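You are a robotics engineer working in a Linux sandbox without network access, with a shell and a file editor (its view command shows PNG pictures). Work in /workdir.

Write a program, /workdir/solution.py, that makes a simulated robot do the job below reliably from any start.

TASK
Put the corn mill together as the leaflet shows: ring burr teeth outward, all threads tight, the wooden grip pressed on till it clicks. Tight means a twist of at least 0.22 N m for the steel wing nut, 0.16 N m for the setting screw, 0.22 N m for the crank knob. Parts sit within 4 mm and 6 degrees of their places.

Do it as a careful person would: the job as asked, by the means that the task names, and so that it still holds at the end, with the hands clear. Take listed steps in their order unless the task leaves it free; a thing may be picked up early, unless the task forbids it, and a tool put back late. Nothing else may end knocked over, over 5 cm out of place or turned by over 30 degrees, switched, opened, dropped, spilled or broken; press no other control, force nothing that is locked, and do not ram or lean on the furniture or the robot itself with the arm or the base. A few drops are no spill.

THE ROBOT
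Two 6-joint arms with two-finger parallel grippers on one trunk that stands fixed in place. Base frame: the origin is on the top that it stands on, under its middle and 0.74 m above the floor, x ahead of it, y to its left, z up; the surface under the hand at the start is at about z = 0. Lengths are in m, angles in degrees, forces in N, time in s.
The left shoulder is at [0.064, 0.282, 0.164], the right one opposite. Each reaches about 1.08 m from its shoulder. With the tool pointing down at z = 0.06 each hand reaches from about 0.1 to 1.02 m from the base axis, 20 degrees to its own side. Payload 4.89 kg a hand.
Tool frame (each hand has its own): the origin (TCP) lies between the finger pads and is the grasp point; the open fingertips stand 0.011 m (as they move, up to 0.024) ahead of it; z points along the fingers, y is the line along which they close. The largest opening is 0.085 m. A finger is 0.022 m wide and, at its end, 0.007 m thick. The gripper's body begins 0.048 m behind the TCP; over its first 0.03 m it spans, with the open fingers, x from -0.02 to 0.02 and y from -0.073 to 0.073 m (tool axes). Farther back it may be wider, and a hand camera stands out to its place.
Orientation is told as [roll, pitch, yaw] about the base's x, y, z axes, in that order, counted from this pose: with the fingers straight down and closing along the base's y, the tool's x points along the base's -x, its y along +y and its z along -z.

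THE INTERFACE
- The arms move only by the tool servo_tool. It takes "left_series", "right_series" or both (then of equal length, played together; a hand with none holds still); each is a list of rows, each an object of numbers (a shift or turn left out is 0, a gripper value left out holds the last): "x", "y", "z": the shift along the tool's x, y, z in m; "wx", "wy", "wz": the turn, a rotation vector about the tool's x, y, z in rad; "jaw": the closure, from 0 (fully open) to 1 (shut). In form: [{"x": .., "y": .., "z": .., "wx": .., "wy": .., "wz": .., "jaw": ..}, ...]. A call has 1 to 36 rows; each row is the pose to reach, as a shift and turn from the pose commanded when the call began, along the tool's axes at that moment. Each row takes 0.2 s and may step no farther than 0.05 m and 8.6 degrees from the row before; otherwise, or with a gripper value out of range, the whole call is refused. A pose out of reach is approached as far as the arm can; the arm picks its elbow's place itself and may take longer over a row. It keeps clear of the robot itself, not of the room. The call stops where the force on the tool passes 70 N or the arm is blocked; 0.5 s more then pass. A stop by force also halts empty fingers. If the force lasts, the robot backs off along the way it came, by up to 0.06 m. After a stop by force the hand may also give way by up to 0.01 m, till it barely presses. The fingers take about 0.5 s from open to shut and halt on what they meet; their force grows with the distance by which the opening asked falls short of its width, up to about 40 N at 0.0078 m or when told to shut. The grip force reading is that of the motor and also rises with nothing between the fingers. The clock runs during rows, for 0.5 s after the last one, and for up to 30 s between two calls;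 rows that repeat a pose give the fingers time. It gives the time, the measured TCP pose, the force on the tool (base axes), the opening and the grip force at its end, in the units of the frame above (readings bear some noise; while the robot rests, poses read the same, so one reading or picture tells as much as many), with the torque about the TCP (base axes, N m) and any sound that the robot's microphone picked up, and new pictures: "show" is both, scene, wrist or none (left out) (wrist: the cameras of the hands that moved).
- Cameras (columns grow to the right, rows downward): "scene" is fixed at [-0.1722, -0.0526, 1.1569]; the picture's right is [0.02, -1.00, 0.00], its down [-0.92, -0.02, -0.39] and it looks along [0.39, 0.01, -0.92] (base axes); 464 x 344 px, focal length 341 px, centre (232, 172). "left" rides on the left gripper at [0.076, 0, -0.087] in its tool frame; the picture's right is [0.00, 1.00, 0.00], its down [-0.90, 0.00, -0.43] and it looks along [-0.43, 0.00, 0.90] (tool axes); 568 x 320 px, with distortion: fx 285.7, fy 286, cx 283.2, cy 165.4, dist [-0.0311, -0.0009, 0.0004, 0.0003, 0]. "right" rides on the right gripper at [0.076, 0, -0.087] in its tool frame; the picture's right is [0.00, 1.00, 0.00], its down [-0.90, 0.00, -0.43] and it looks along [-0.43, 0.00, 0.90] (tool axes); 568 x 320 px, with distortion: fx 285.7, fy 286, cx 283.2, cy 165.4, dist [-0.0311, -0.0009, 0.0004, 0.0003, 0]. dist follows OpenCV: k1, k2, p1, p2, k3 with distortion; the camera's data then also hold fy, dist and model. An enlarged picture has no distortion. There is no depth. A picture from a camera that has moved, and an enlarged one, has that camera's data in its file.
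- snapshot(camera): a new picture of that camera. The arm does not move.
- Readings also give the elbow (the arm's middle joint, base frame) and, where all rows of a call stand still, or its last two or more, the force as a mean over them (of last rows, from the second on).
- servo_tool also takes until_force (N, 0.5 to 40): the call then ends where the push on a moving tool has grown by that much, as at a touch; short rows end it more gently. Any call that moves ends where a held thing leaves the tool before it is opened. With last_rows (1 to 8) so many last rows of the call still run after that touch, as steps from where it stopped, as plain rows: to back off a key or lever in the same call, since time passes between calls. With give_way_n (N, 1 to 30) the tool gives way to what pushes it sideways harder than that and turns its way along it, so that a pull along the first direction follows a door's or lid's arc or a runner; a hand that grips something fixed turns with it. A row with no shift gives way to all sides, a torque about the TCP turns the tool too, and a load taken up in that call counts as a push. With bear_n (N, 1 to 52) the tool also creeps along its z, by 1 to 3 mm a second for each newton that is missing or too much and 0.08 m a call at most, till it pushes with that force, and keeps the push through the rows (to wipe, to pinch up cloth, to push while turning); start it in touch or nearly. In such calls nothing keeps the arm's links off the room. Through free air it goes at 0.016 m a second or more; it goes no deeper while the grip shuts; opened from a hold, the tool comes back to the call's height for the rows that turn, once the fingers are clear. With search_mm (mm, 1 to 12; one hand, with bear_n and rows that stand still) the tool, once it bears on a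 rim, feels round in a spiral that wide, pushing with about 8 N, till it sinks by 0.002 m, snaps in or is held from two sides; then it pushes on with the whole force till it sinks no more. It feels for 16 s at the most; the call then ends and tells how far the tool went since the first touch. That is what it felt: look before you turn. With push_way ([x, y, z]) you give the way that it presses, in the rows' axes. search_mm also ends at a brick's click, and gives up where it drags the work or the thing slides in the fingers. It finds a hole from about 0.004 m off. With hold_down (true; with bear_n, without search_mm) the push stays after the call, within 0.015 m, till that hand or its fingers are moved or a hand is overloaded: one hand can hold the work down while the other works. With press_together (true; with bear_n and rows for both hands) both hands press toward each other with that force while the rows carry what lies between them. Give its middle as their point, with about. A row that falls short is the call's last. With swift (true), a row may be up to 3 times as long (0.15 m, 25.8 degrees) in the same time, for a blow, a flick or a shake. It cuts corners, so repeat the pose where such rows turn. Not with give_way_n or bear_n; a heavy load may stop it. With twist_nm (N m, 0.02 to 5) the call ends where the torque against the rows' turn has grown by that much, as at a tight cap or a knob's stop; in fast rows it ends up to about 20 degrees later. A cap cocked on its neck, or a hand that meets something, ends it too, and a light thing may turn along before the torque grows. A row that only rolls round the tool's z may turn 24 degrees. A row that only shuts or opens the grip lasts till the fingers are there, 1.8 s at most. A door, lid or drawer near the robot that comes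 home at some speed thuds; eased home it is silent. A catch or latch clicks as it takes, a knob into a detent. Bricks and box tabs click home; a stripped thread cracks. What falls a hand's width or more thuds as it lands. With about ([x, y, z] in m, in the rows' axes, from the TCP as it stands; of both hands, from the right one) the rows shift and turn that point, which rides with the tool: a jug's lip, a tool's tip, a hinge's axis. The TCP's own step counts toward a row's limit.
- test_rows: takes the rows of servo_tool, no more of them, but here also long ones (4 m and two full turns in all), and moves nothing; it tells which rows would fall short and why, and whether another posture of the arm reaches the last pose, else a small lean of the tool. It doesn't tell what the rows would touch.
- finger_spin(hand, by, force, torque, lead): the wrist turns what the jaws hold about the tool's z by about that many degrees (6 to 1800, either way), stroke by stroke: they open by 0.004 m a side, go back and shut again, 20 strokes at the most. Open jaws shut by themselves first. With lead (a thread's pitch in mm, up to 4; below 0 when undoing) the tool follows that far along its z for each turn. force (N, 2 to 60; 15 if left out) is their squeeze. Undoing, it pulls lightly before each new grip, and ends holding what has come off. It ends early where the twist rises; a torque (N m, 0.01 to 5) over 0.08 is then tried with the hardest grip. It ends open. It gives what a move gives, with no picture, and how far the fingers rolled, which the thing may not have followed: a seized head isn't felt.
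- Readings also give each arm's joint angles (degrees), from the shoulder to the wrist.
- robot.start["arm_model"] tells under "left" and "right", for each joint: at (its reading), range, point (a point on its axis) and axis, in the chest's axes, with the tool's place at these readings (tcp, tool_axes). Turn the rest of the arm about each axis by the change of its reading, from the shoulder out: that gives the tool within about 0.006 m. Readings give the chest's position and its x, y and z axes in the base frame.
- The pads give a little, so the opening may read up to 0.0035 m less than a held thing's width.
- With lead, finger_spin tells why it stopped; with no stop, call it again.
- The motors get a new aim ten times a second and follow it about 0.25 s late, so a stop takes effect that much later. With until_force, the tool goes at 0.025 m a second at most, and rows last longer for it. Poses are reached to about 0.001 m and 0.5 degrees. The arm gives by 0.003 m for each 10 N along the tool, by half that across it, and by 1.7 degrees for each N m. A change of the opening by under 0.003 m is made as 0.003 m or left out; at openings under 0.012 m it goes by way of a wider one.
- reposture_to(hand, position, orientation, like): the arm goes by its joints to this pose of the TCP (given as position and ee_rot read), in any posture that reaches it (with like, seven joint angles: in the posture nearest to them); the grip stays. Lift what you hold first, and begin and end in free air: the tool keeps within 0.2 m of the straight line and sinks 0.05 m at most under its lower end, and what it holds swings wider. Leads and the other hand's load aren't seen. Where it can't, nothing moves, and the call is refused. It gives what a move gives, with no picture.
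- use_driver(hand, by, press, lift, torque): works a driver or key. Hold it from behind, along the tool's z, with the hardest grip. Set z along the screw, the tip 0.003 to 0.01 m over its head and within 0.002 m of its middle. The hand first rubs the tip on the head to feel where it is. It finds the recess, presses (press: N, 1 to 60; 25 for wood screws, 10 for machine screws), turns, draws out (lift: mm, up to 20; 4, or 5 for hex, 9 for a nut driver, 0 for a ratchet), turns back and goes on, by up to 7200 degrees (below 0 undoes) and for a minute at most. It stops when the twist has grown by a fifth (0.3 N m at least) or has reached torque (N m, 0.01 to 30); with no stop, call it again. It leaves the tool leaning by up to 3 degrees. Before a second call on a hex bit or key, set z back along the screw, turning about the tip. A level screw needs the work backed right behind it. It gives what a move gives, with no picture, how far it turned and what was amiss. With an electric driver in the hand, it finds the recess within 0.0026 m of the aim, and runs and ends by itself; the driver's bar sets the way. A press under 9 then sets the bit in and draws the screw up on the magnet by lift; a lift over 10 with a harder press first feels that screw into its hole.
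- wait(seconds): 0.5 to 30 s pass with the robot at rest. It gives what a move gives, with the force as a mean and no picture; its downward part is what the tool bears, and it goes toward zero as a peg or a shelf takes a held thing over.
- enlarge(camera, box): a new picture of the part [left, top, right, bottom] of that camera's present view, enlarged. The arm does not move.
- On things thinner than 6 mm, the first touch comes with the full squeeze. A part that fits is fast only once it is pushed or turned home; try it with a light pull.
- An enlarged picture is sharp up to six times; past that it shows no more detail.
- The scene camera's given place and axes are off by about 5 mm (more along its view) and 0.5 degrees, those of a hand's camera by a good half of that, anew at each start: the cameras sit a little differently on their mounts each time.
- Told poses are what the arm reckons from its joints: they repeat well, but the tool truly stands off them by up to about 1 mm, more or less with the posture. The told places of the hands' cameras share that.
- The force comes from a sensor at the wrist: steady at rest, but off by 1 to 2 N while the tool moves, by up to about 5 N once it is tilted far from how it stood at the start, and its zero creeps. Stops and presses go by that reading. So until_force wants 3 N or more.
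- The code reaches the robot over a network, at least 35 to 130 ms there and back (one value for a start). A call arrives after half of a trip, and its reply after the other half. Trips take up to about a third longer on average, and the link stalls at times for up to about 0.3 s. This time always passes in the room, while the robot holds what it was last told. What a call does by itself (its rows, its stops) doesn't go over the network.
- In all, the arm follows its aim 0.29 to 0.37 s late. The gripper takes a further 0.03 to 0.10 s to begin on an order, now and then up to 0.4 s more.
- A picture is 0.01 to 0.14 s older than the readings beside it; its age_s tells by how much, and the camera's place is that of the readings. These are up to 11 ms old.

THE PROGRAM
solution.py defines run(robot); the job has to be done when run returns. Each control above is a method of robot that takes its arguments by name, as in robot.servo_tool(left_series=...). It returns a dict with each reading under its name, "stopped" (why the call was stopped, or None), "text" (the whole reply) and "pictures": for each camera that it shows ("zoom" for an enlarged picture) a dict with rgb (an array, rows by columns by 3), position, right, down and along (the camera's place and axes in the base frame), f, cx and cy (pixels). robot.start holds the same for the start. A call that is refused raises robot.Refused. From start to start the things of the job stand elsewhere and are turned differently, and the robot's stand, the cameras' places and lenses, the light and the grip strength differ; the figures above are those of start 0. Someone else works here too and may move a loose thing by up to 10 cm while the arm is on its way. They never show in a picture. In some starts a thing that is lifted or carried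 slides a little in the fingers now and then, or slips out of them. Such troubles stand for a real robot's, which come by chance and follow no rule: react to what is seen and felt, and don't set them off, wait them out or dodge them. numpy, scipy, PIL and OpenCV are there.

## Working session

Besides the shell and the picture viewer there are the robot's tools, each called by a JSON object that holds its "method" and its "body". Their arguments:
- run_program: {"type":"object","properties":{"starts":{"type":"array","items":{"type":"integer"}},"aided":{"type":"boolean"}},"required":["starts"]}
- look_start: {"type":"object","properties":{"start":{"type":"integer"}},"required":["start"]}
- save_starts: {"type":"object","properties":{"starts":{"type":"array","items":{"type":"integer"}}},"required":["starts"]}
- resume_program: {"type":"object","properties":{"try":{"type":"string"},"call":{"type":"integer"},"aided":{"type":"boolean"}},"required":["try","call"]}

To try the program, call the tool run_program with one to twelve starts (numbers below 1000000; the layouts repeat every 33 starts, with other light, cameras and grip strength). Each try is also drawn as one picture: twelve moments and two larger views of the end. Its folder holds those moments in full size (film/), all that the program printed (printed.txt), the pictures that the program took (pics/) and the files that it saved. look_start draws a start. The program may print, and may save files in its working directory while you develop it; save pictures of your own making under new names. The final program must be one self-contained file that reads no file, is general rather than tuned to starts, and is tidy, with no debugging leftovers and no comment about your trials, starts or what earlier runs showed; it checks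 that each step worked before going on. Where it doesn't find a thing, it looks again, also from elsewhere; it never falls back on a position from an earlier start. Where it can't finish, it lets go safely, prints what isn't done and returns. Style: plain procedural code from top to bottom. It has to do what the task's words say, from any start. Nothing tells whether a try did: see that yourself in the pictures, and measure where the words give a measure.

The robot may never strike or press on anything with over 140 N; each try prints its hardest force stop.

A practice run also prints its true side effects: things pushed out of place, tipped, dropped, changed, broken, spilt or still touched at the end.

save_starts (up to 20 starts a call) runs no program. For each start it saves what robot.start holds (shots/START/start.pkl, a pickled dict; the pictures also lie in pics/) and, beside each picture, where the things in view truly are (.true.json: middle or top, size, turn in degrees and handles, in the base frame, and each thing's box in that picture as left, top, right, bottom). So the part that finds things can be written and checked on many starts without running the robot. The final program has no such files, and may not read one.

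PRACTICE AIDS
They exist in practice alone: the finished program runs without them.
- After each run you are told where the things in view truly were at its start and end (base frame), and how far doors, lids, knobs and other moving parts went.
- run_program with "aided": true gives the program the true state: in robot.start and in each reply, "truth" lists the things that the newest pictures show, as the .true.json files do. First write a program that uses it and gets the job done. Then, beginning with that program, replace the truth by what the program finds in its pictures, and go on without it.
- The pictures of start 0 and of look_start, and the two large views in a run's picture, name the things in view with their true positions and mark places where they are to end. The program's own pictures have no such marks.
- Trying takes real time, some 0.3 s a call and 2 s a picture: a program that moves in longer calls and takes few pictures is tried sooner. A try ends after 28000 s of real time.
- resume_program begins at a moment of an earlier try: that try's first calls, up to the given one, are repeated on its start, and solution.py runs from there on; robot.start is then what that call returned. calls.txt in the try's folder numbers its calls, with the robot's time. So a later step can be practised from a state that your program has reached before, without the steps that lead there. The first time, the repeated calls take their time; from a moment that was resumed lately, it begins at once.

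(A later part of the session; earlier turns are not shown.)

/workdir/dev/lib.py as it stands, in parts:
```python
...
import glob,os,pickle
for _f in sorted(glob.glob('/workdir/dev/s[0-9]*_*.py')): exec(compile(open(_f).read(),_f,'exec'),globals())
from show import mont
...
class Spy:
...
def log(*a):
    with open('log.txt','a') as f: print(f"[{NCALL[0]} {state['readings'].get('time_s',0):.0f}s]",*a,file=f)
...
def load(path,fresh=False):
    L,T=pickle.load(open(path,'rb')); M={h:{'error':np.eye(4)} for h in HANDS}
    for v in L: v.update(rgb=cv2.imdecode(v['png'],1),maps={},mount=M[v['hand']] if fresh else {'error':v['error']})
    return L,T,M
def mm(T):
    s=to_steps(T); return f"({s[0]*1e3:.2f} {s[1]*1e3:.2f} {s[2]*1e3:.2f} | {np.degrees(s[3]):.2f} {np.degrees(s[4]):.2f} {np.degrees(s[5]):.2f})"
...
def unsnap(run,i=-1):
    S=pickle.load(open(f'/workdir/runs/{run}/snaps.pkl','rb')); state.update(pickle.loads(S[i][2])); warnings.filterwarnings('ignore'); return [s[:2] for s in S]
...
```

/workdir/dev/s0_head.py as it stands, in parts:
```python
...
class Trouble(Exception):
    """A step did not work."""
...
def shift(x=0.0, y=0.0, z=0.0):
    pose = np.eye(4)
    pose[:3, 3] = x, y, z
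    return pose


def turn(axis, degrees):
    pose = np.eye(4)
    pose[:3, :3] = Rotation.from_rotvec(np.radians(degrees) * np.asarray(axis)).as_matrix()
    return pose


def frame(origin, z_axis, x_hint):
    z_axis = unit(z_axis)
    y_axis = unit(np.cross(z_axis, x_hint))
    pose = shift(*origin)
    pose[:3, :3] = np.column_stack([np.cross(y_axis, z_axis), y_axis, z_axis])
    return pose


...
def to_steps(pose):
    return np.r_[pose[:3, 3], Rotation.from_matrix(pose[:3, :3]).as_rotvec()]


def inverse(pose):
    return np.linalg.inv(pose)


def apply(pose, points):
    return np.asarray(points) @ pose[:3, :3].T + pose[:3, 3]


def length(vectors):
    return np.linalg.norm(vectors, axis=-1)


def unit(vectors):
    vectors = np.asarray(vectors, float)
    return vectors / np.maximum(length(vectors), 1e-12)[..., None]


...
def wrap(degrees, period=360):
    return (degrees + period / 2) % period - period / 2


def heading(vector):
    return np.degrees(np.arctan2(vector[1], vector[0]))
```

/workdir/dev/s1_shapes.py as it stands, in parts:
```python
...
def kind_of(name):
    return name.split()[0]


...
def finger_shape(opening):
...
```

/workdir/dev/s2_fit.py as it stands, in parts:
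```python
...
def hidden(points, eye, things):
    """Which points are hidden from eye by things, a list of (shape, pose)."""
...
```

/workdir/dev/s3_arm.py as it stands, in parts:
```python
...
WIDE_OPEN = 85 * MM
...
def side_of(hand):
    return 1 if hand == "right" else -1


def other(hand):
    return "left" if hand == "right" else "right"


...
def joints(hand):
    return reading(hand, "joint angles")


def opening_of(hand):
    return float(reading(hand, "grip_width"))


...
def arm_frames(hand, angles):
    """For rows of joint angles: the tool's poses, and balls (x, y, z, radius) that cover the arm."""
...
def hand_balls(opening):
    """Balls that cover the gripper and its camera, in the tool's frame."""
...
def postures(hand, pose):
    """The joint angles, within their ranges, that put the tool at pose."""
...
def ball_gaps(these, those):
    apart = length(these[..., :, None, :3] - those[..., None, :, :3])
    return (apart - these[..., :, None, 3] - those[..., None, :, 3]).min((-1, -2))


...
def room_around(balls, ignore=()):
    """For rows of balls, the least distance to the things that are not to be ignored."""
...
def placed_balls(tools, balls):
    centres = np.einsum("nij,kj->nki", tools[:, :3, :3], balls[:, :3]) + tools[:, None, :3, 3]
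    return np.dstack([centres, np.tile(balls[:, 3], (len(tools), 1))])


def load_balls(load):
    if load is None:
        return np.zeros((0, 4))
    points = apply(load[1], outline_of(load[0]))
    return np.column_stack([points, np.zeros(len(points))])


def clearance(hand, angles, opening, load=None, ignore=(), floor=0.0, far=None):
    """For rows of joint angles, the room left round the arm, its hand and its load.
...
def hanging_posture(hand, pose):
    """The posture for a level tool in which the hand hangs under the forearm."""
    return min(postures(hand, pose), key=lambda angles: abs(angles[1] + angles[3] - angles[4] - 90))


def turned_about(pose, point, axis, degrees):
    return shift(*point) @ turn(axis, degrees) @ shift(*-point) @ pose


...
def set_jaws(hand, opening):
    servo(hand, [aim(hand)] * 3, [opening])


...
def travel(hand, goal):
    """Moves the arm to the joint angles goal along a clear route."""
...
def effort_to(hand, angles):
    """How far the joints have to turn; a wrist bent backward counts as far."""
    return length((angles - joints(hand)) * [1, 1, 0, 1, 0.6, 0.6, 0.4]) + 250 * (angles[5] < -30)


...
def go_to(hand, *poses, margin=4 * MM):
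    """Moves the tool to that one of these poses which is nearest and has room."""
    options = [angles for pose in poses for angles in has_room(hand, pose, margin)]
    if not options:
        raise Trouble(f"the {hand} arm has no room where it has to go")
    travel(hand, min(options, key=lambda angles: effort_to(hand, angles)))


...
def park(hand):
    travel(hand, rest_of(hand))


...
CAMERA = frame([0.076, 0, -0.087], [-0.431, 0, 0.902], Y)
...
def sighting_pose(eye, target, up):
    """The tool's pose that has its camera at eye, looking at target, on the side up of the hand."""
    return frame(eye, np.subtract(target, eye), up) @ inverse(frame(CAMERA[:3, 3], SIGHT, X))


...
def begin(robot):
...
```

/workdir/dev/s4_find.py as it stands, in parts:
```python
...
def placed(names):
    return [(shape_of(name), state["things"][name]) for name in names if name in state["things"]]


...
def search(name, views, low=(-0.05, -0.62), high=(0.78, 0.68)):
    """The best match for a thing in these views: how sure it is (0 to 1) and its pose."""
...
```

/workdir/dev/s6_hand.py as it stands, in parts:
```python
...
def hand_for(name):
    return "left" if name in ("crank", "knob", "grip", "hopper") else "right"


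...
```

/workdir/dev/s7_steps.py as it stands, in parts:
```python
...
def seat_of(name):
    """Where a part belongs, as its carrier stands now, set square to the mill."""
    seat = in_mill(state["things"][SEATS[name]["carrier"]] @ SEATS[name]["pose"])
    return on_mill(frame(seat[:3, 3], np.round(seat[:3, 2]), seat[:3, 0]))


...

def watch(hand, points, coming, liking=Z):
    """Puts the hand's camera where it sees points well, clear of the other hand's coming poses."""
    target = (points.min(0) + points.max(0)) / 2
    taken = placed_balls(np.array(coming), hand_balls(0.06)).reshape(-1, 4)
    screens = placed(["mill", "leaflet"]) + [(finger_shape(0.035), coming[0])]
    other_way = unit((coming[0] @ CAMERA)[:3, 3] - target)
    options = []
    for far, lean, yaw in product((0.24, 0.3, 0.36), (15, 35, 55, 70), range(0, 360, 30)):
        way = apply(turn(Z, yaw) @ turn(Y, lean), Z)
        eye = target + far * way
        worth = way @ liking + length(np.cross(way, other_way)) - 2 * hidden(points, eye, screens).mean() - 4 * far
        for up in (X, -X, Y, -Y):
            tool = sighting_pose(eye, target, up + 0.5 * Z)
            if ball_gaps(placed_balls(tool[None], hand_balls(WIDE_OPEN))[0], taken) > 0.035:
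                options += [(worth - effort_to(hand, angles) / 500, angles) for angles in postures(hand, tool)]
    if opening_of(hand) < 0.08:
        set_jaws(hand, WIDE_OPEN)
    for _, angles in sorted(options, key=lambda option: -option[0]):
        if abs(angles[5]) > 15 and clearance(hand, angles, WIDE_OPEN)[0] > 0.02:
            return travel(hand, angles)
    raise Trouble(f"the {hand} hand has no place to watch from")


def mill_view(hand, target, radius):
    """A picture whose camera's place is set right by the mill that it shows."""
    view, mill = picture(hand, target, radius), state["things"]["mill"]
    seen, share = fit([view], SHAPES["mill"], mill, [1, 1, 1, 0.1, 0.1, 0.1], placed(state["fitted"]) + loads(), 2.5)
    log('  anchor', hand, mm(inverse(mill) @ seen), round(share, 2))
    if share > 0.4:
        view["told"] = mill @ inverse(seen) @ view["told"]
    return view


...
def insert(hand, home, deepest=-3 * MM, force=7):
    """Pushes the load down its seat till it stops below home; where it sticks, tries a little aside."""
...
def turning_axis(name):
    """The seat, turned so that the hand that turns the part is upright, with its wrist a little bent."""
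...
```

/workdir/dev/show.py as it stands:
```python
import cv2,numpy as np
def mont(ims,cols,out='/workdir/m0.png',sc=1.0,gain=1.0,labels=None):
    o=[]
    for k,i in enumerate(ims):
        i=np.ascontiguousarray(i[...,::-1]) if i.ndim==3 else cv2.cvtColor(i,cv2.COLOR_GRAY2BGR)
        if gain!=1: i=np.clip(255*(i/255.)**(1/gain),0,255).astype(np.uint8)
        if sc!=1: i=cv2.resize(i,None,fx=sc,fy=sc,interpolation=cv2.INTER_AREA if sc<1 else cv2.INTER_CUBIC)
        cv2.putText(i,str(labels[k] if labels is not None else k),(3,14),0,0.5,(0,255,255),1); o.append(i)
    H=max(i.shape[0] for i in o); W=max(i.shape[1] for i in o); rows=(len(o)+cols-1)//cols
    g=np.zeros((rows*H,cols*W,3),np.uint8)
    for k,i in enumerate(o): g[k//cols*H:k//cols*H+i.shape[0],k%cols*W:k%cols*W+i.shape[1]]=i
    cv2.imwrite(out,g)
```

{"method": "run_program", "body": {"starts": [1], "aided": true}}

```text
start 1: the program ran to its end; ended at 282 s after 139 calls; force stops 0; side effects: corn auger is still touched; picture: runs/030_start1/film.png
truly, at the start (base frame, m): ring burr middle [0.367, -0.13, 0.005], turned 148.0 degrees; mill auger middle [0.504, -0.244, 0.02], turned 19.0 degrees; hub burr middle [0.222, -0.421, 0.015], turned -121.0 degrees; mill yoke middle [0.149, 0.024, 0.01], turned 20.0 degrees; corn mill crank middle [0.117, 0.204, 0.03], turned -123.0 degrees; corn hopper middle [0.53, 0.305, 0.045], turned 65.0 degrees; steel wing nut middle [0.553, 0.108, 0.009], turned 37.0 degrees; setting screw middle [0.252, -0.167, 0.009], turned -152.0 degrees; crank knob middle [0.375, 0.261, 0.01], turned -70.0 degrees; crank grip middle [0.353, 0.183, 0.015], turned -2.0 degrees; leaflet middle [0.681, -0.186, 0.133], turned -87.0 degrees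; screw block middle [0.399, -0.408, 0.018], turned -88.0 degrees
truly, at the end (base frame, m): ring burr middle [0.364, -0.033, 0.134], turned 2.0 degrees; mill auger middle [0.365, -0.05, 0.135], turned -73.0 degrees; hub burr middle [0.222, -0.421, 0.015], turned -121.0 degrees; mill yoke middle [0.149, 0.024, 0.01], turned 20.0 degrees; corn mill crank middle [0.117, 0.204, 0.03], turned -123.0 degrees; corn hopper middle [0.53, 0.305, 0.045], turned 65.0 degrees; steel wing nut middle [0.553, 0.108, 0.009], turned 37.0 degrees; steel wing nut middle [0.224, 0.015, 0.009], turned -97.0 degrees; setting screw middle [0.252, -0.167, 0.009], turned -152.0 degrees; crank knob middle [0.375, 0.261, 0.01], turned -70.0 degrees; crank grip middle [0.353, 0.183, 0.015], turned -2.0 degrees; leaflet middle [0.681, -0.186, 0.133], turned -87.0 degrees
```

```bash
cd /workdir && ./lg 030_start1 'DONE ring' 'close' | tail -60
```

```text
74 DONE ring [0.4 1.3]
94 load auger (1.52 0.67 -0.36 | 0.63 -0.44 -0.00) 0.46 at (1.17 0.64 100.01 | 0.67 -0.24 -0.21)
94 truth auger [ 0.2 -0.8 128.6] -7.0 90
100 load auger (0.62 0.02 0.27 | -0.12 -0.19 0.00) 0.47 at (0.55 0.00 80.24 | 0.05 0.07 -0.01)
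100 truth auger [ -0.8 -0.6 108.6] 32.0 90
102 call 102 servo_tool {'until_force': 10} ['right hand out of reach, approached as far as the arm can: row 11 (row 11: the arm would meet the other arm; short by 0.003 m and 0.0 degrees)']
102 push (0.84 -0.20 80.56 | 0.05 -0.03 -0.01) [-3.9 0.7 0.9]
104 call 104 servo_tool {'until_force': 10} ['right hand out of reach, approached as far as the arm can: row 3 (row 3: the arm would meet the other arm; short by 0.004 m and 0.0 degrees)']
104 push (0.82 0.26 82.04 | 0.05 -0.13 -0.01) [-2.6 0.6 -0.2]
106 call 106 servo_tool {'until_force': 10} ['right hand out of reach, approached as far as the arm can: row 3 (row 3: the arm would meet the other arm; short by 0.004 m and 0.0 degrees)']
106 push (0.82 0.48 82.33 | -0.05 -0.13 -0.01) [ 0.1 -1.7 1.9]
108 call 108 servo_tool {'until_force': 10} ['right hand out of reach, approached as far as the arm can: row 3 (row 3: the arm would meet the other arm; short by 0.004 m and 0.0 degrees)']
108 push (0.70 0.32 83.31 | -0.05 -0.33 -0.01) [ 0.3 -0.2 0. ]
110 call 110 servo_tool {'until_force': 10} ['right hand out of reach, approached as far as the arm can: row 2 (row 2: the arm would meet the other arm; short by 0.003 m and 0.0 degrees)']
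110 push (0.54 0.33 83.84 | -0.05 -0.03 0.09) [ 2.3 -0.9 -2.3]
112 call 112 servo_tool {'until_force': 10} ['right hand out of reach, approached as far as the arm can: row 3 (row 3: the arm would meet the other arm; short by 0.003 m and 0.0 degrees)']
112 push (-1.81 -0.13 84.70 | -0.05 0.37 -0.01) [2.7 0.8 2.7]
114 call 114 servo_tool {'until_force': 10} ['right hand out of reach, approached as far as the arm can: row 4 (row 4: the arm would meet the other arm; short by 0.004 m and 0.0 degrees)']
114 push (-1.45 -0.64 81.99 | -0.05 0.07 -0.01) [-2.7 0.3 1.2]
116 call 116 servo_tool {'until_force': 10} ['right hand out of reach, approached as far as the arm can: row 3 (row 3: the arm would meet the other arm; short by 0.004 m and 0.0 degrees)']
116 push (-0.63 -0.46 81.40 | -0.05 0.27 -0.01) [-6.9 0.5 -0.2]
118 call 118 servo_tool {'until_force': 10} ['right hand out of reach, approached as far as the arm can: row 3 (row 3: the arm would meet the other arm; short by 0.004 m and 0.0 degrees)']
118 push (-0.18 0.53 82.13 | 0.15 -0.13 0.19) [-8.9 -3.5 1.8]
120 call 120 servo_tool {'until_force': 10} ['right hand out of reach, approached as far as the arm can: row 3 (row 3: the arm would meet the other arm; short by 0.004 m and 0.0 degrees)']
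120 push (-0.28 0.49 81.72 | -0.35 -0.13 -0.01) [-7.3 -3.3 1.5]
122 call 122 servo_tool {'until_force': 10} ['right hand out of reach, approached as far as the arm can: row 3 (row 3: the arm would meet the other arm; short by 0.004 m and 0.0 degrees)']
122 push (-0.55 0.62 81.85 | 0.25 0.07 -0.01) [-6.9 -1.7 0.6]
124 call 124 servo_tool {'until_force': 10} ['right hand out of reach, approached as far as the arm can: row 4 (row 4: the arm would meet the other arm; short by 0.005 m and 0.0 degrees)']
124 push (-0.16 -0.66 80.19 | 0.35 -0.03 -0.01) [-5.5 0.5 -0.7]
126 call 126 servo_tool {'until_force': 10} ['right hand out of reach, approached as far as the arm can: row 3 (row 3: the arm would meet the other arm; short by 0.003 m and 0.0 degrees)']
126 push (-0.05 -0.70 80.59 | 0.05 0.07 -0.01) [-6.4 3.2 0.7]
128 call 128 servo_tool {'until_force': 10} ['right hand out of reach, approached as far as the arm can: row 3 (row 3: the arm would meet the other arm; short by 0.004 m and 0.0 degrees)']
128 push (-0.01 -0.41 80.21 | -0.05 0.37 -0.01) [-9.7 0.7 -1.4]
130 call 130 servo_tool {'until_force': 10} ['right hand out of reach, approached as far as the arm can: row 3 (row 3: the arm would meet the other arm; short by 0.004 m and 0.0 degrees)']
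130 push (0.53 0.49 80.83 | -0.55 -0.03 -0.11) [-7.5 -2.9 1.1]
132 call 132 servo_tool {'until_force': 10} ['right hand out of reach, approached as far as the arm can: row 3 (row 3: the arm would meet the other arm; short by 0.004 m and 0.0 degrees)']
132 push (0.28 0.84 81.78 | -0.05 -0.43 0.19) [-4.8 -5.6 1.6]
134 call 134 servo_tool {'until_force': 10} ['right hand out of reach, approached as far as the arm can: row 3 (row 3: the arm would meet the other arm; short by 0.004 m and 0.0 degrees)']
134 push (-0.42 0.35 82.01 | 0.25 -0.43 -0.21) [ 1.1 -1.3 2.3]
136 call 136 servo_tool {'until_force': 10} ['right hand out of reach, approached as far as the arm can: row 3 (row 3: the arm would meet the other arm; short by 0.004 m and 0.0 degrees)']
136 push (-0.74 -0.53 82.60 | 0.05 0.17 0.09) [1.3 4.2 1.7]
138 call 138 servo_tool {'until_force': 10} ['right hand out of reach, approached as far as the arm can: row 4 (row 4: the arm would meet the other arm; short by 0.004 m and 0.0 degrees)']
138 push (-0.73 -0.71 81.02 | 0.35 0.27 -0.21) [-3.4 5.7 1.7]
139 TROUBLE the auger does not go on
139 TROUBLE the auger does not go on
```

View /workdir/runs/030_start1/film.png

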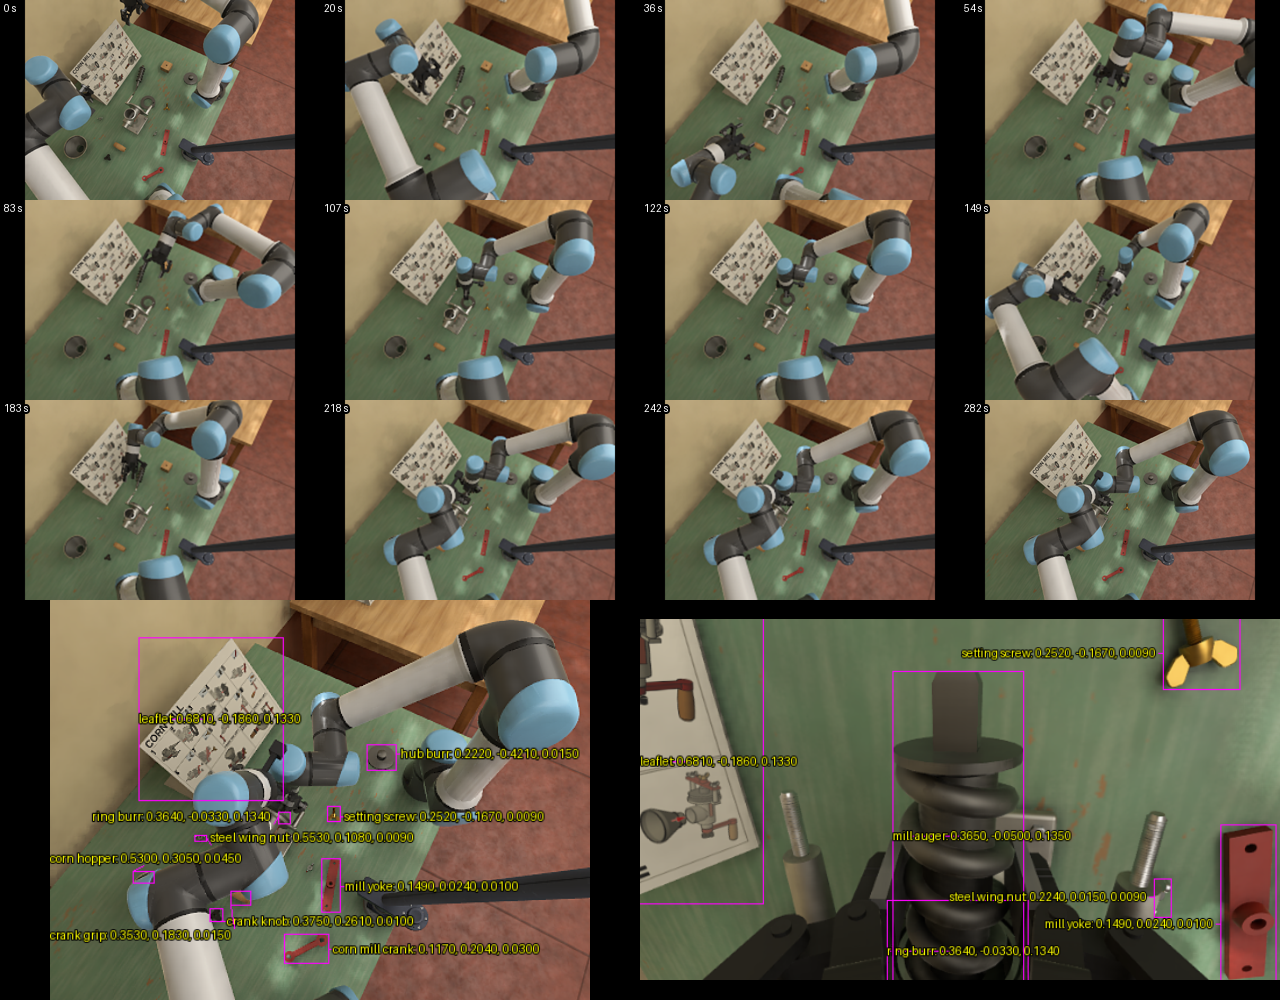

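```bash
cd /workdir && cat > dev/t.py <<'EOF'
from lib import *
print(unsnap('030_start1'))
print(joints('left'),joints('right'))
B={}
for h in HANDS:
    t,a=arm_frames(h,joints(h)); B[h]=np.vstack([a[0],placed_balls(t,hand_balls(opening_of(h)))[0]])
d=length(B['left'][:,None,:3]-B['right'][None,:,:3])-B['left'][:,None,3]-B['right'][None,:,3]
for k in np.argsort(d.ravel())[:8]:
    i,j=np.unravel_index(k,d.shape); print(i,j,round(d[i,j],3),B['left'][i],B['right'][j])
print(len(a[0]))
EOF
cd dev && python t.py
```

```text
[('the auger does not go on', 139)]
[ 34.2 -13.1   0.  109.2 120.3  70.1 130. ] [ 35.1  -0.3   0.  124.5 130.9  95.8 -56.9]
54 22 0.006 [ 0.2887 -0.0402  0.3617  0.0036] [ 0.3321 -0.0687  0.3505  0.044 ]
50 22 0.009 [ 0.2887 -0.0338  0.358   0.0036] [ 0.3321 -0.0687  0.3505  0.044 ]
55 22 0.009 [ 0.2875 -0.0367  0.3669  0.004 ] [ 0.3321 -0.0687  0.3505  0.044 ]
55 21 0.011 [ 0.2875 -0.0367  0.3669  0.004 ] [ 0.3245 -0.0679  0.3999  0.044 ]
56 21 0.011 [ 0.2845 -0.0311  0.3726  0.006 ] [ 0.3245 -0.0679  0.3999  0.044 ]
44 21 0.011 [ 0.273  -0.0093  0.4001  0.023 ] [ 0.3245 -0.0679  0.3999  0.044 ]
54 21 0.012 [ 0.2887 -0.0402  0.3617  0.0036] [ 0.3245 -0.0679  0.3999  0.044 ]
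51 22 0.012 [ 0.2875 -0.0307  0.3634  0.004 ] [ 0.3321 -0.0687  0.3505  0.044 ]
24
```

```bash
cd /workdir && python - <<'EOF'
p='dev/s7_steps.py'; s=open(p).read()
old=s[s.index("def watch("):s.index("def mill_view(")]
new='''def watch(hand, points, coming, liking=Z):
    """Puts the hand's camera where it sees points well, clear of the other hand's coming poses."""
    target = (points.min(0) + points.max(0)) / 2
    taken = np.vstack([all_balls(other(hand), angles, 0.06) for pose in coming
                       for angles in sorted(postures(other(hand), pose), key=lambda each: effort_to(other(hand), each))[:1]])
    screens = placed(["mill", "leaflet"]) + [(finger_shape(0.035), coming[0])]
    other_way = unit((coming[0] @ CAMERA)[:3, 3] - target)
    options = []
    for far, lean, yaw in product((0.24, 0.3, 0.36), (15, 35, 55, 70), range(0, 360, 30)):
        way = apply(turn(Z, yaw) @ turn(Y, lean), Z)
        eye = target + far * way
        worth = way @ liking + length(np.cross(way, other_way)) - 2 * hidden(points, eye, screens).mean() - 4 * far
        options += [(worth - effort_to(hand, angles) / 500, angles) for up in (X, -X, Y, -Y)
                    for angles in postures(hand, sighting_pose(eye, target, up + 0.5 * Z)) if abs(angles[5]) > 15]
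    if opening_of(hand) < 0.08:
        set_jaws(hand, WIDE_OPEN)
    for _, angles in sorted(options, key=lambda option: -option[0]):
        if ball_gaps(all_balls(hand, angles, WIDE_OPEN), taken) > 0.04 and clearance(hand, angles, WIDE_OPEN)[0] > 0.02:
            return travel(hand, angles)
    raise Trouble(f"the {hand} hand has no place to watch from")


'''
s=s.replace(old,new); open(p,'w').write(s)
p='dev/s3_arm.py'; s=open(p).read()
s=s.replace('''def load_balls(load):''','''def all_balls(hand, angles, opening):
    tools, arm = arm_frames(hand, angles)
    return np.vstack([arm[0], placed_balls(tools, hand_balls(opening))[0]])


def load_balls(load):''')
open(p,'w').write(s)
EOF
sed -i "s/            log('TROUBLE', trouble)\n//" dev/s7_steps.py
```

```text
(no output)
```

{"method": "run_program", "body": {"starts": [1], "aided": true}}

```text
start 1: the program ran to its end; ended at 796 s after 355 calls; force stops 0; side effects: none; picture: runs/031_start1/film.png
truly, at the start (base frame, m): ring burr middle [0.367, -0.13, 0.005], turned 148.0 degrees; mill auger middle [0.504, -0.244, 0.02], turned 19.0 degrees; hub burr middle [0.222, -0.421, 0.015], turned -121.0 degrees; mill yoke middle [0.149, 0.024, 0.01], turned 20.0 degrees; corn mill crank middle [0.117, 0.204, 0.03], turned -123.0 degrees; corn hopper middle [0.53, 0.305, 0.045], turned 65.0 degrees; steel wing nut middle [0.553, 0.108, 0.009], turned 37.0 degrees; setting screw middle [0.252, -0.167, 0.009], turned -152.0 degrees; crank knob middle [0.375, 0.261, 0.01], turned -70.0 degrees; crank grip middle [0.353, 0.183, 0.015], turned -2.0 degrees; leaflet middle [0.681, -0.186, 0.133], turned -87.0 degrees; screw block middle [0.399, -0.408, 0.018], turned -88.0 degrees
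truly, at the end (base frame, m): ring burr middle [0.364, -0.033, 0.134], turned 2.0 degrees; mill auger middle [0.362, 0.033, 0.134], turned -7.0 degrees; hub burr middle [0.365, -0.054, 0.134], turned -178.0 degrees; mill yoke middle [0.367, -0.088, 0.134], turned -171.0 degrees; corn mill crank middle [0.117, 0.204, 0.03], turned -123.0 degrees; corn hopper middle [0.53, 0.305, 0.045], turned 65.0 degrees; steel wing nut middle [0.429, -0.093, 0.135], turned 2.0 degrees; steel wing nut middle [0.305, -0.104, 0.135], turned -178.0 degrees; setting screw middle [0.252, -0.167, 0.009], turned -152.0 degrees; crank knob middle [0.375, 0.261, 0.01], turned -70.0 degrees; crank grip middle [0.353, 0.183, 0.015], turned -2.0 degrees; screw block middle [0.399, -0.408, 0.018], turned -88.0 degrees; leaflet middle [0.681, -0.186, 0.133], turned -87.0 degrees
```

```bash
cd /workdir && ./lg 031_start1 'DONE ring' 'close|truth' | tail -70
```

```text
74 DONE ring [0.5 1.3]
94 load auger (0.83 0.08 0.26 | -0.06 -0.28 0.00) 0.64 at (1.03 0.01 101.24 | -0.02 -0.13 0.09)
100 load auger (0.05 0.06 0.29 | 0.22 0.25 0.00) 0.63 at (0.50 0.24 80.41 | 0.20 0.12 0.09)
102 push (0.45 0.30 64.99 | 0.30 -0.18 0.09) [-5.7 -0.5 0.8]
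113 see auger (0.94 -0.09 -22.86 | -0.02 -3.32 -2.70) 0.59
119 push (-0.16 -0.16 -0.29 | 0.04 -0.13 0.16) [-2.1 0.1 9.6]
124 see auger (-0.45 0.03 -89.64 | 0.05 -0.12 -1.81) 0.76
124 DONE auger [0.5 0.1]
125 aside hub right
159 load hub (-0.40 -0.71 0.74 | -0.03 -0.15 -0.00) 0.85 at (-0.71 0.92 101.13 | 0.54 -0.27 178.20)
160 socket (0.20 1.18 -0.01 | -0.00 0.00 59.02) 0.77
167 see auger (-0.54 0.11 -86.99 | 0.04 -0.13 -1.89) 0.6
167 load hub (-0.06 0.07 0.67 | -0.25 0.07 0.00) 0.88 at (-0.48 -0.25 37.51 | -0.19 0.43 -91.89)
173 see auger (-0.81 0.07 -87.33 | 0.05 -0.15 -1.50) 0.49
173 load hub (0.24 0.10 0.01 | -0.04 0.05 0.00) 0.87 at (-0.12 0.25 39.19 | -0.11 0.34 -91.69)
174 push (0.18 -0.32 -2.08 | -0.03 0.42 -90.19) [-6.2 1.4 1.1]
178 see hub (-1.42 -0.31 10.73 | -0.03 0.12 -91.69) 0.85
178 DONE hub [2. 0.1]
179 aside yoke left
216 load yoke (0.03 -0.93 0.33 | -0.12 -1.76 -0.05) 0.84 at (-0.10 0.97 110.57 | -2.53 0.57 -179.73)
222 load yoke (-0.14 0.40 -0.58 | 0.37 0.28 -0.34) 0.81 at (-0.15 -0.65 80.90 | 1.78 0.64 179.69)
223 push (-0.59 -0.54 -0.62 | 2.72 0.18 179.79) [-4.1 1.2 0.1]
227 see yoke (-1.04 -1.11 50.35 | 1.11 0.72 179.79) 0.87
227 DONE yoke [1.5 0.8]
246 load nut 1 (-1.03 -0.16 0.68 | 0.97 0.02 -0.63) 0.59 at (-0.54 -60.93 114.00 | 1.09 -0.98 -90.52)
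252 load nut 1 (0.05 0.12 -0.27 | -0.82 -0.68 -0.32) 0.59 at (0.44 -62.09 80.45 | -0.37 -0.58 -90.68)
253 push (-0.04 0.60 6.71 | -0.18 -0.76 -90.29) [-0.9 2.5 0.8]
257 see nut 1 (-0.84 -61.48 64.99 | -1.31 -0.17 -90.42) 0.6
302 stop 12 -47 0.0136
306 twist -44 -0.07 0.0136
310 twist -41 -0.03 0.0132
314 twist -38 0.24 0.0128
318 twist -35 0.34 0.0132
322 see nut 1 (-0.83 -61.99 58.90 | -0.02 0.64 59.98) 0.62
322 DONE nut 1 [1.1 0.6]
342 load nut 2 (0.17 0.56 1.22 | 1.31 -2.01 2.08) 0.58 at (0.35 62.17 114.35 | -0.47 -2.60 -87.82)
348 load nut 2 (0.29 -0.06 -0.69 | 0.30 -0.32 0.53) 0.58 at (-0.32 61.54 80.60 | 1.33 -1.34 -89.13)
349 push (0.27 -0.54 6.59 | 1.36 -1.55 -89.82) [-0.3 0.8 0.8]
353 see nut 2 (-1.32 62.32 65.04 | -0.78 -0.44 -91.61) 0.61
355 TROUBLE the right arm has no room where it has to go
355 TROUBLE the right arm has no room where it has to go
```

```bash
cd /workdir && cat >> dev/lib.py <<'EOF'
def why(hand,angles,opening=None,load='held'):
    opening=opening_of(hand) if opening is None else opening; load=state['held'][hand] if load=='held' else load
    tools,arm=arm_frames(hand,angles); end=placed_balls(tools,np.vstack([hand_balls(opening),load_balls(load)])); moving=np.concatenate([arm[:,2:],end],1)
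    r={'self1':ball_gaps(moving[:,16:],arm[:,:12])[0]-.015,'self2':ball_gaps(end,arm[:,12:17])[0]-.015,'mast':ball_gaps(moving,MAST)[0]-.015,'floor':(moving[...,2]-moving[...,3]).min(),
       'other':ball_gaps(moving[0],all_balls(other(hand),joints(other(hand)),opening_of(other(hand))))-.035}
    for n in state['things']: r[n]=room_around(moving[:,2:],[m for m in state['things'] if m!=n])[0]
    r['under']=10*room_around(arm[:,2:4]+[0,0,0,.02])[0]
    return ' '.join(f'{k} {v*1e3:.0f}' for k,v in sorted(r.items(),key=lambda kv:kv[1])[:3])
EOF
cat > dev/t.py <<'EOF'
from lib import *
print(unsnap('031_start1'))
print(joints('left'),joints('right'))
name='nut 2'
hand, period, (twist, hold) = hand_for(name), PERIOD[kind_of(name)], THREADS[kind_of(name)]
axis = turning_axis(name)
def at(roll, lift=0.0): return axis @ shift(z=lift) @ turn(Z, -roll) @ hold["pose"]
roll = wrap(20 - heading((inverse(axis) @ state["things"][name])[:3, 0]), period) - 20
print(roll)
for r in (roll,-110,-90,-60,0,60,90,115):
  for l in (0.04,0):
    for a in postures(hand,at(r,l)): print(round(r),l,a.round(0),why(hand,a))
EOF
cd dev && python t.py
```

```text
[('the right arm has no room where it has to go', 355)]
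[  32.2   -0.7    0.   107.2  107.3   62.7 -163.5] [-26.7   8.1   0.  145.7  63.3  31.2   2. ]
-88.29711800683847
-88 0.04 [-27.   6.   0. 148.  64.  29. -88.] self1 1 nut 2 33 mill 37
-88 0 [-17.   7.   0. 147.  64.  20. -88.] yoke 13 nut 2 16 mill 21
-110 0.04 [ -27.    6.    0.  148.   64.   29. -110.] self1 16 nut 2 29 mill 37
-110 0 [ -17.    7.    0.  147.   64.   20. -110.] yoke 10 nut 2 16 mill 21
-90 0.04 [-27.   6.   0. 148.  64.  29. -90.] self1 2 nut 2 33 mill 37
-90 0 [-17.   7.   0. 147.  64.  20. -90.] yoke 13 nut 2 16 mill 21
-60 0.04 [-27.   6.   0. 148.  64.  29. -60.] self1 9 nut 2 28 mill 37
-60 0 [-17.   7.   0. 147.  64.  20. -60.] yoke 10 nut 2 15 mill 21
0 0.04 [-27.   6.   0. 148.  64.  29.   0.] nut 2 26 mill 37 yoke 43
0 0 [-17.   7.   0. 147.  64.  20.   0.] nut 2 6 yoke 7 mill 21
60 0.04 [-27.   6.   0. 148.  64.  29.  60.] nut 2 28 mill 37 yoke 47
60 0 [-17.   7.   0. 147.  64.  20.  60.] yoke 9 nut 2 14 mill 21
90 0.04 [-27.   6.   0. 148.  64.  29.  90.] nut 2 33 mill 37 yoke 49
90 0 [-17.   7.   0. 147.  64.  20.  90.] yoke 13 nut 2 16 mill 21
115 0.04 [-27.   6.   0. 148.  64.  29. 115.] nut 2 29 mill 37 yoke 48
115 0 [-17.   7.   0. 147.  64.  20. 115.] yoke 10 nut 2 16 mill 21
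```

```bash
cd /workdir && ls data/survey | head -50 | tr '\n' ' '; cat > dev/t.py <<'EOF'
from lib import *
for s in list(range(10))+list(range(43,53)):
    try: T=pickle.load(open(f'/workdir/data/survey/{s}.things','rb'))
    except Exception as e: print(s,e); continue
    if isinstance(T,tuple): T=T[0]
    m=T['mill']; print(s%33,m[:2,3].round(3),round(heading(m[:3,2])+90,1), 'leaflet', (T['leaflet'][:2,3].round(2), round(heading(T['leaflet'][:3,0]))) if 'leaflet' in T else None)
EOF
cd dev && python t.py
```

```text
0.pkl 0.things 1.pkl 1.things 2.pkl 2.things 3.pkl 3.things 4.pkl 4.things 43.pkl 43.things 44.pkl 45.pkl 45.things 46.pkl 47.pkl 47.things 48.pkl 48.things 49.pkl 49.things 5.pkl 5.things 50.pkl 50.things 51.pkl 51.things 52.pkl 52.things 6.pkl 6.things 7.pkl 7.things 8.pkl 8.things 9.pkl 9.things 0 [0.344 0.081] 1.0 leaflet (array([ 0.69, -0.18]), 5)
1 [ 0.363 -0.029] 2.1 leaflet None
2 [0.368 0.013] -5.1 leaflet (array([ 0.68, -0.29]), 1)
3 [0.365 0.097] 0.1 leaflet (array([ 0.69, -0.11]), 2)
4 [0.338 0.059] -1.2 leaflet None
5 [0.335 0.031] -1.2 leaflet (array([ 0.67, -0.25]), 1)
6 [ 0.348 -0.043] 0.1 leaflet (array([ 0.67, -0.21]), -4)
7 [ 0.357 -0.035] 1.0 leaflet None
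8 [ 0.341 -0.13 ] 6.8 leaflet None
9 [ 0.341 -0.02 ] 6.6 leaflet (array([ 0.67, -0.24]), -1)
10 [0.343 0.046] -2.9 leaflet (array([ 0.68, -0.13]), -2)
44 [Errno 2] No such file or directory: '/workdir/data/survey/44.things'
12 [ 0.35 -0.06] -2.0 leaflet (array([ 0.62, -0.2 ]), 4)
46 [Errno 2] No such file or directory: '/workdir/data/survey/46.things'
14 [0.338 0.069] -6.9 leaflet (array([ 0.6 , -0.14]), -8)
15 [0.31  0.034] 4.9 leaflet (array([ 0.68, -0.2 ]), 3)
16 [0.337 0.07 ] 6.2 leaflet (array([ 0.67, -0.17]), 6)
17 [0.32  0.008] -1.0 leaflet (array([ 0.65, -0.26]), -1)
18 [0.345 0.073] 0.1 leaflet None
19 [ 0.348 -0.026] 3.4 leaflet None
```

```bash
cd /workdir && cat > dev/t.py <<'EOF'
from lib import *
import lib
unsnap('031_start1')
JOINTS_HIGH[3]=170
base=dict(state['things']); m0=base['mill']
for h in HANDS: state['readings'][h+'_joint angles']=np.array([-45,-20,0,85,65,90,0.])
def selfroom(hand,angles,opening):
    tools,arm=arm_frames(hand,angles); end=placed_balls(tools,hand_balls(opening)); moving=np.concatenate([arm[:,2:],end],1)
    return min(ball_gaps(moving[:,16:],arm[:,:12])[0],ball_gaps(end,arm[:,12:17])[0])
for name,ys in (('nut 2',(-0.14,-0.1,-0.06,-0.02,0.04)),('knob',(0.12,0.08,0.04,0,-0.05))):
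  print(name)
  for y in ys:
    row=[]
    for x,yaw in ((0.31,-5),(0.31,5),(0.34,-7),(0.34,0),(0.34,7),(0.37,0)):
        mill=shift(x,y)@turn(Z,yaw-90)@RESTING['mill']
        state['things']={'mill':mill,'auger':mill@SEATS['auger']['pose']}
        hand, period, (twist, hold) = hand_for(name), PERIOD[kind_of(name)], THREADS[kind_of(name)]
        try:
            axis=turning_axis(name)
            at=lambda roll,lift: axis @ shift(z=lift) @ turn(Z, -roll) @ hold["pose"]
            r=[]
            for lift in (0,0.03):
                A=[hanging_posture(hand,at(roll,lift)) for roll in (-90,0,90)]
                r.append(f"{A[0][3]:.0f}:"+'/'.join(f'{selfroom(hand,a,0.048)*1e3:.0f}' for a in A))
            row.append(' '.join(r))
        except ValueError: row.append('none')
    print(y,' | '.join(row))
EOF
cd dev && python t.py
```

```text
nut 2
-0.14 164:-67/-67/-67 162:-75/-75/-75 | 153:-61/-33/-10 151:-51/-38/-11 | 160:-56/-41/-41 159:-58/-51/-51 | 153:-55/-17/2 152:-55/-27/-2 | 146:-18/13/42 145:-11/12/43 | 148:-20/20/44 147:-22/11/40
-0.1 165:-57/-57/-57 165:-67/-67/-67 | 154:-53/-11/2 153:-59/-26/-4 | 161:-41/-24/-24 161:-54/-43/-43 | 154:-39/6/14 154:-53/-12/4 | 147:-10/30/54 146:-13/21/49 | 149:-4/41/56 149:-17/24/46
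-0.06 164:-32/-32/-32 165:-56/-56/-56 | 154:-27/19/23 154:-46/-2/10 | 160:-13/3/3 162:-37/-23/-23 | 154:-10/37/37 154:-32/13/19 | 147:12/57/72 147:-1/41/63 | 149:22/69/76 149:1/47/60
-0.02 161:2/6/6 164:-27/-27/-27 | 153:9/55/55 153:-16/30/34 | 158:25/35/35 160:-7/6/6 | 152:28/69/69 153:-1/45/45 | 146:43/90/98 146:23/69/83 | 147:56/104/104 148:30/78/82
0.04 155:60/60/60 159:31/31/31 | 148:75/106/106 150:43/85/85 | 152:81/81/81 156:55/55/55 | 146:96/119/119 148:64/104/104 | 143:101/138/138 144:74/122/125 | 142:120/140/140 144:90/131/131
knob
0.12 140:74/36/24 137:72/36/37 | 150:4/-27/-46 148:7/-26/-33 | 133:122/84/71 131:122/86/83 | 140:81/46/23 138:79/42/32 | 148:30/-1/-28 146:30/-4/-21 | 136:119/84/58 134:117/79/64
0.08 141:79/45/18 140:80/42/24 | 153:4/-19/-52 151:-1/-29/-51 | 135:130/96/68 133:130/91/74 | 142:83/51/19 141:81/46/21 | 150:30/7/-30 149:25/-5/-35 | 138:121/89/56 136:119/85/56
0.04 143:89/58/24 141:84/51/22 | 154:11/1/-39 154:0/-17/-53 | 135:139/107/74 134:137/102/73 | 143:90/65/27 143:85/53/20 | 152:38/25/-16 151:26/6/-32 | 139:128/102/64 138:123/91/57
0 143:102/80/41 142:95/66/30 | 154:29/26/-14 155:10/5/-36 | 136:152/126/88 135:147/116/81 | 144:104/87/46 144:93/70/31 | 152:55/52/9 152:36/27/-15 | 139:141/122/81 139:131/106/68
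-0.05 142:130/117/74 142:115/97/56 | 153:65/62/30 155:39/35/-0 | 135:175/158/116 135:165/142/102 | 143:132/125/81 143:114/101/58 | 150:88/85/52 152:63/60/21 | 138:161/156/112 139:150/135/92
```

```bash
cd /workdir && cp solution.py data/sol_main.py && cat > solution.py <<'EOF'
import sys,re; sys.path.insert(0,'/workdir/dev')
from lib import *
def selfroom(hand,angles,opening):
    tools,arm=arm_frames(hand,angles); end=placed_balls(tools,hand_balls(opening)); moving=np.concatenate([arm[:,2:],end],1)[0,16:]; a=arm[0,:12]
    d=length(moving[:,None,:3]-a[None,:,:3])-moving[:,None,3]-a[None,:,3]; i,j=np.unravel_index(d.argmin(),d.shape)
    return round(d.min()*1e3),int(i)-6,int(j)
def run(robot):
    begin(Spy(robot)); state['things']=pickle.load(open('/workdir/data/survey/1.things','rb'))
    if isinstance(state['things'],tuple): state['things']=state['things'][0]
    park('right'); h='left'; set_jaws(h,0.05)
    for y in (0.14,0.2,0.26):
        for roll in (-90,-45,0,45,90):
            p=frame((0.37,y,0.135),-Y,Z)@turn(Z,roll)
            JOINTS_HIGH[3]=155; go_to(h,p); JOINTS_HIGH[3]=175
            P=[shift(x=-0.005*k)@p for k in range(1,37)]
            rows=[dict(zip(("x","y","z","wx","wy","wz"),to_steps(inverse(aim(h))@q).tolist())) for q in P]
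            t=robot.test_rows(left_series=rows)['text']
            m=re.search(r'rows? (\d+)',t); k=int(m.group(1)) if m else 36
            a=hanging_posture(h,P[k-1])
            log(y,roll,k,'x',round(P[k-1][0,3],3),a.round(0),selfroom(h,a,0.05),t[:200].replace('\n',' ') if roll==0 else re.findall(r'\(row \d+: ([^;]*)',t)[:1])
EOF
```

```text
(no output)
```

{"method": "run_program", "body": {"starts": [1], "aided": true}}

```text
start 1: the program ran to its end; ended at 62 s after 35 calls; force stops 0; side effects: none; picture: runs/032_start1/film.png
truly, at the start (base frame, m): ring burr middle [0.367, -0.13, 0.005], turned 148.0 degrees; mill auger middle [0.504, -0.244, 0.02], turned 19.0 degrees; hub burr middle [0.222, -0.421, 0.015], turned -121.0 degrees; mill yoke middle [0.149, 0.024, 0.01], turned 20.0 degrees; corn mill crank middle [0.117, 0.204, 0.03], turned -123.0 degrees; corn hopper middle [0.53, 0.305, 0.045], turned 65.0 degrees; steel wing nut middle [0.553, 0.108, 0.009], turned 37.0 degrees; setting screw middle [0.252, -0.167, 0.009], turned -152.0 degrees; crank knob middle [0.375, 0.261, 0.01], turned -70.0 degrees; crank grip middle [0.353, 0.183, 0.015], turned -2.0 degrees; leaflet middle [0.681, -0.186, 0.133], turned -87.0 degrees; screw block middle [0.399, -0.408, 0.018], turned -88.0 degrees
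truly, at the end (base frame, m): ring burr middle [0.367, -0.13, 0.005], turned 148.0 degrees; mill auger middle [0.504, -0.244, 0.02], turned 19.0 degrees; mill yoke middle [0.149, 0.024, 0.01], turned 20.0 degrees; corn mill crank middle [0.117, 0.204, 0.03], turned -123.0 degrees; corn hopper middle [0.53, 0.305, 0.045], turned 65.0 degrees; steel wing nut middle [0.553, 0.108, 0.009], turned 37.0 degrees; setting screw middle [0.252, -0.167, 0.009], turned -152.0 degrees; crank knob middle [0.375, 0.261, 0.01], turned -70.0 degrees; crank grip middle [0.353, 0.183, 0.015], turned -2.0 degrees
```

```bash
cd /workdir && cat runs/032_start1/log.txt | cut -c1-330
```

```text
[4 12s] 0.14 -90 24 x 0.25 [-32.  -4.   0. 158.  64.  32.  90.] (5, 0, 3) ["the arm would meet the robot's body"]
[5 15s] 0.14 -45 25 x 0.245 [-34.  -5.   0. 159.  64.  34.  45.] (-2, 0, 3) ["the arm would meet the robot's body"]
[6 18s] 0.14 0 24 x 0.25 [-32.  -4.   0. 158.  64.  32.  -0.] (5, 0, 3) left hand would fall short: row 24, 25, 26, 27, 28, 29, 30, 31, 32, 33, 34, 35, 36 (row 24: the arm would meet the robot's body; short by 0.003 m and 0.0 degrees; no clear posture reaches the last pos
[7 21s] 0.14 45 21 x 0.265 [-29.  -1.   0. 156.  65.  29. -45.] (1, 2, 3) ["the arm would meet the robot's body"]
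[8 24s] 0.14 90 19 x 0.275 [-28.   1.   0. 154.  65.  28. -90.] (-7, 2, 3) ["the arm would meet the robot's body"]
[10 32s] 0.2 -90 18 x 0.28 [-43.   1.   0. 154.  65.  43.  90.] (12, 0, 3) ["the arm would meet the robot's body"]
[11 34s] 0.2 -45 19 x 0.275 [-44.   0.   0. 154.  65.  44.  45.] (1, 21, 3) ["the arm would meet the robot's body"]
[12 37s] 0.2 0 17 x 0.285 [-42.   2.   0. 153.  65.  42.  -0.] (5, 21, 3) left hand would fall short: row 17, 18, 19, 20, 21, 22, 23, 24, 25, 26, 27, 28, 29, 30, 31, 32, 33, 34, 35, 36 (row 17: the arm would meet the robot's body; short by 0.005 m and 0.0 degrees; no clear 
[13 40s] 0.2 45 14 x 0.3 [-39.   4.   0. 150.  64.  39. -45.] (0, 2, 3) ["the arm would meet the robot's body"]
[14 43s] 0.2 90 11 x 0.315 [-37.   6.   0. 148.  64.  37. -90.] (-3, 2, 3) ["the arm would meet the robot's body"]
[16 50s] 0.26 -90 15 x 0.295 [-52.   5.   0. 149.  64.  52.  90.] (22, 1, 3) ["the arm would meet the robot's body"]
[17 53s] 0.26 -45 14 x 0.3 [-51.   6.   0. 148.  64.  51.  45.] (8, 21, 3) ["the arm would meet the robot's body"]
[18 56s] 0.26 0 13 x 0.305 [-50.   6.   0. 147.  64.  50.  -0.] (6, 21, 3) left hand would fall short: row 13, 14, 15, 16, 17, 18, 19, 20, 21, 22, 23, 24, 25, 26, 27, 28, 29, 30, 31, 32, 33, 34, 35, 36 (row 13: the arm would meet the robot's body; short by 0.008 m and 0.0 de
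[19 59s] 0.26 45 12 x 0.31 [-49.   7.   0. 147.  64.  49. -45.] (0, 2, 3) ["the arm would meet the robot's body"]
[20 62s] 0.26 90 10 x 0.32 [-47.   8.   0. 145.  63.  47. -90.] (-7, 2, 3) ["the arm would meet the robot's body"]
```

```bash
cd /workdir && cp data/sol_main.py solution.py
cat > dev/t.py <<'EOF'
from lib import *
from collections import Counter
unsnap('031_start1')
for h in HANDS: state['readings'][h+'_joint angles']=np.array([-45,-20,0,85,65,90,0.])
rng=np.random.default_rng(0)
for name in ('nut 2','screw','knob'):
  C=Counter()
  for i in range(150):
    d,s,yaw=rng.uniform(.31,.367),rng.uniform(-.12,.12),rng.uniform(-7,7)
    mill=turn(Z,yaw)@shift(d,s)@turn(Z,-90)@RESTING['mill']
    state['things']={'mill':mill,'auger':mill@SEATS['auger']['pose'],'yoke':mill@SEATS['yoke']['pose']}
    hand, period, (twist, hold) = hand_for(name), PERIOD[kind_of(name)], THREADS[kind_of(name)]
    seat=seat_of(name); ax0=frame(seat[:3, 3], seat[:3, 2], Z) @ turn(Z, -heading(hold["pose"][:3, 0])); sd=side_of(hand)
    def ok(al,c):
        axis=turned_about(ax0,apply(seat,.01*Z),Z,sd*al)
        for roll,lift in [(sd*c,.03)]+[(sd*c+r,0) for r in np.linspace(-period/2-5,period/2+5,7)]:
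            p=axis @ shift(z=lift) @ turn(Z, -roll) @ hold["pose"]
            if not postures(hand,p) or clearance(hand,hanging_posture(hand,p),hold['opening'],None,['mill','auger','yoke',*HANDS])[0]<.003: return False
        return True
    C[next(((al,c) for al in (0,3,6,9,12,15,18,22,26) for c in (0,25,50) if ok(al,c)),None)]+=1
  print(name,sorted(C.items(),key=str))
EOF
cd dev && time python t.py
```

```text
nut 2 [((0, 0), 101), ((0, 50), 4), ((12, 50), 6), ((15, 50), 5), ((18, 50), 4), ((22, 50), 3), ((26, 50), 3), ((3, 0), 5), ((3, 50), 4), ((6, 0), 5), ((6, 50), 4), ((9, 0), 2), ((9, 50), 3), (None, 1)]
screw [((0, 0), 137), ((0, 50), 10), ((12, 50), 1), ((15, 50), 1), ((3, 50), 1)]
knob [((0, 0), 119), ((0, 25), 14), ((0, 50), 3), ((12, 0), 1), ((12, 25), 2), ((18, 0), 1), ((26, 0), 1), ((3, 50), 1), ((6, 25), 3), ((6, 50), 3), ((9, 50), 2)]
real	0m2.853s
user	0m2.984s
sys	0m0.048s
```

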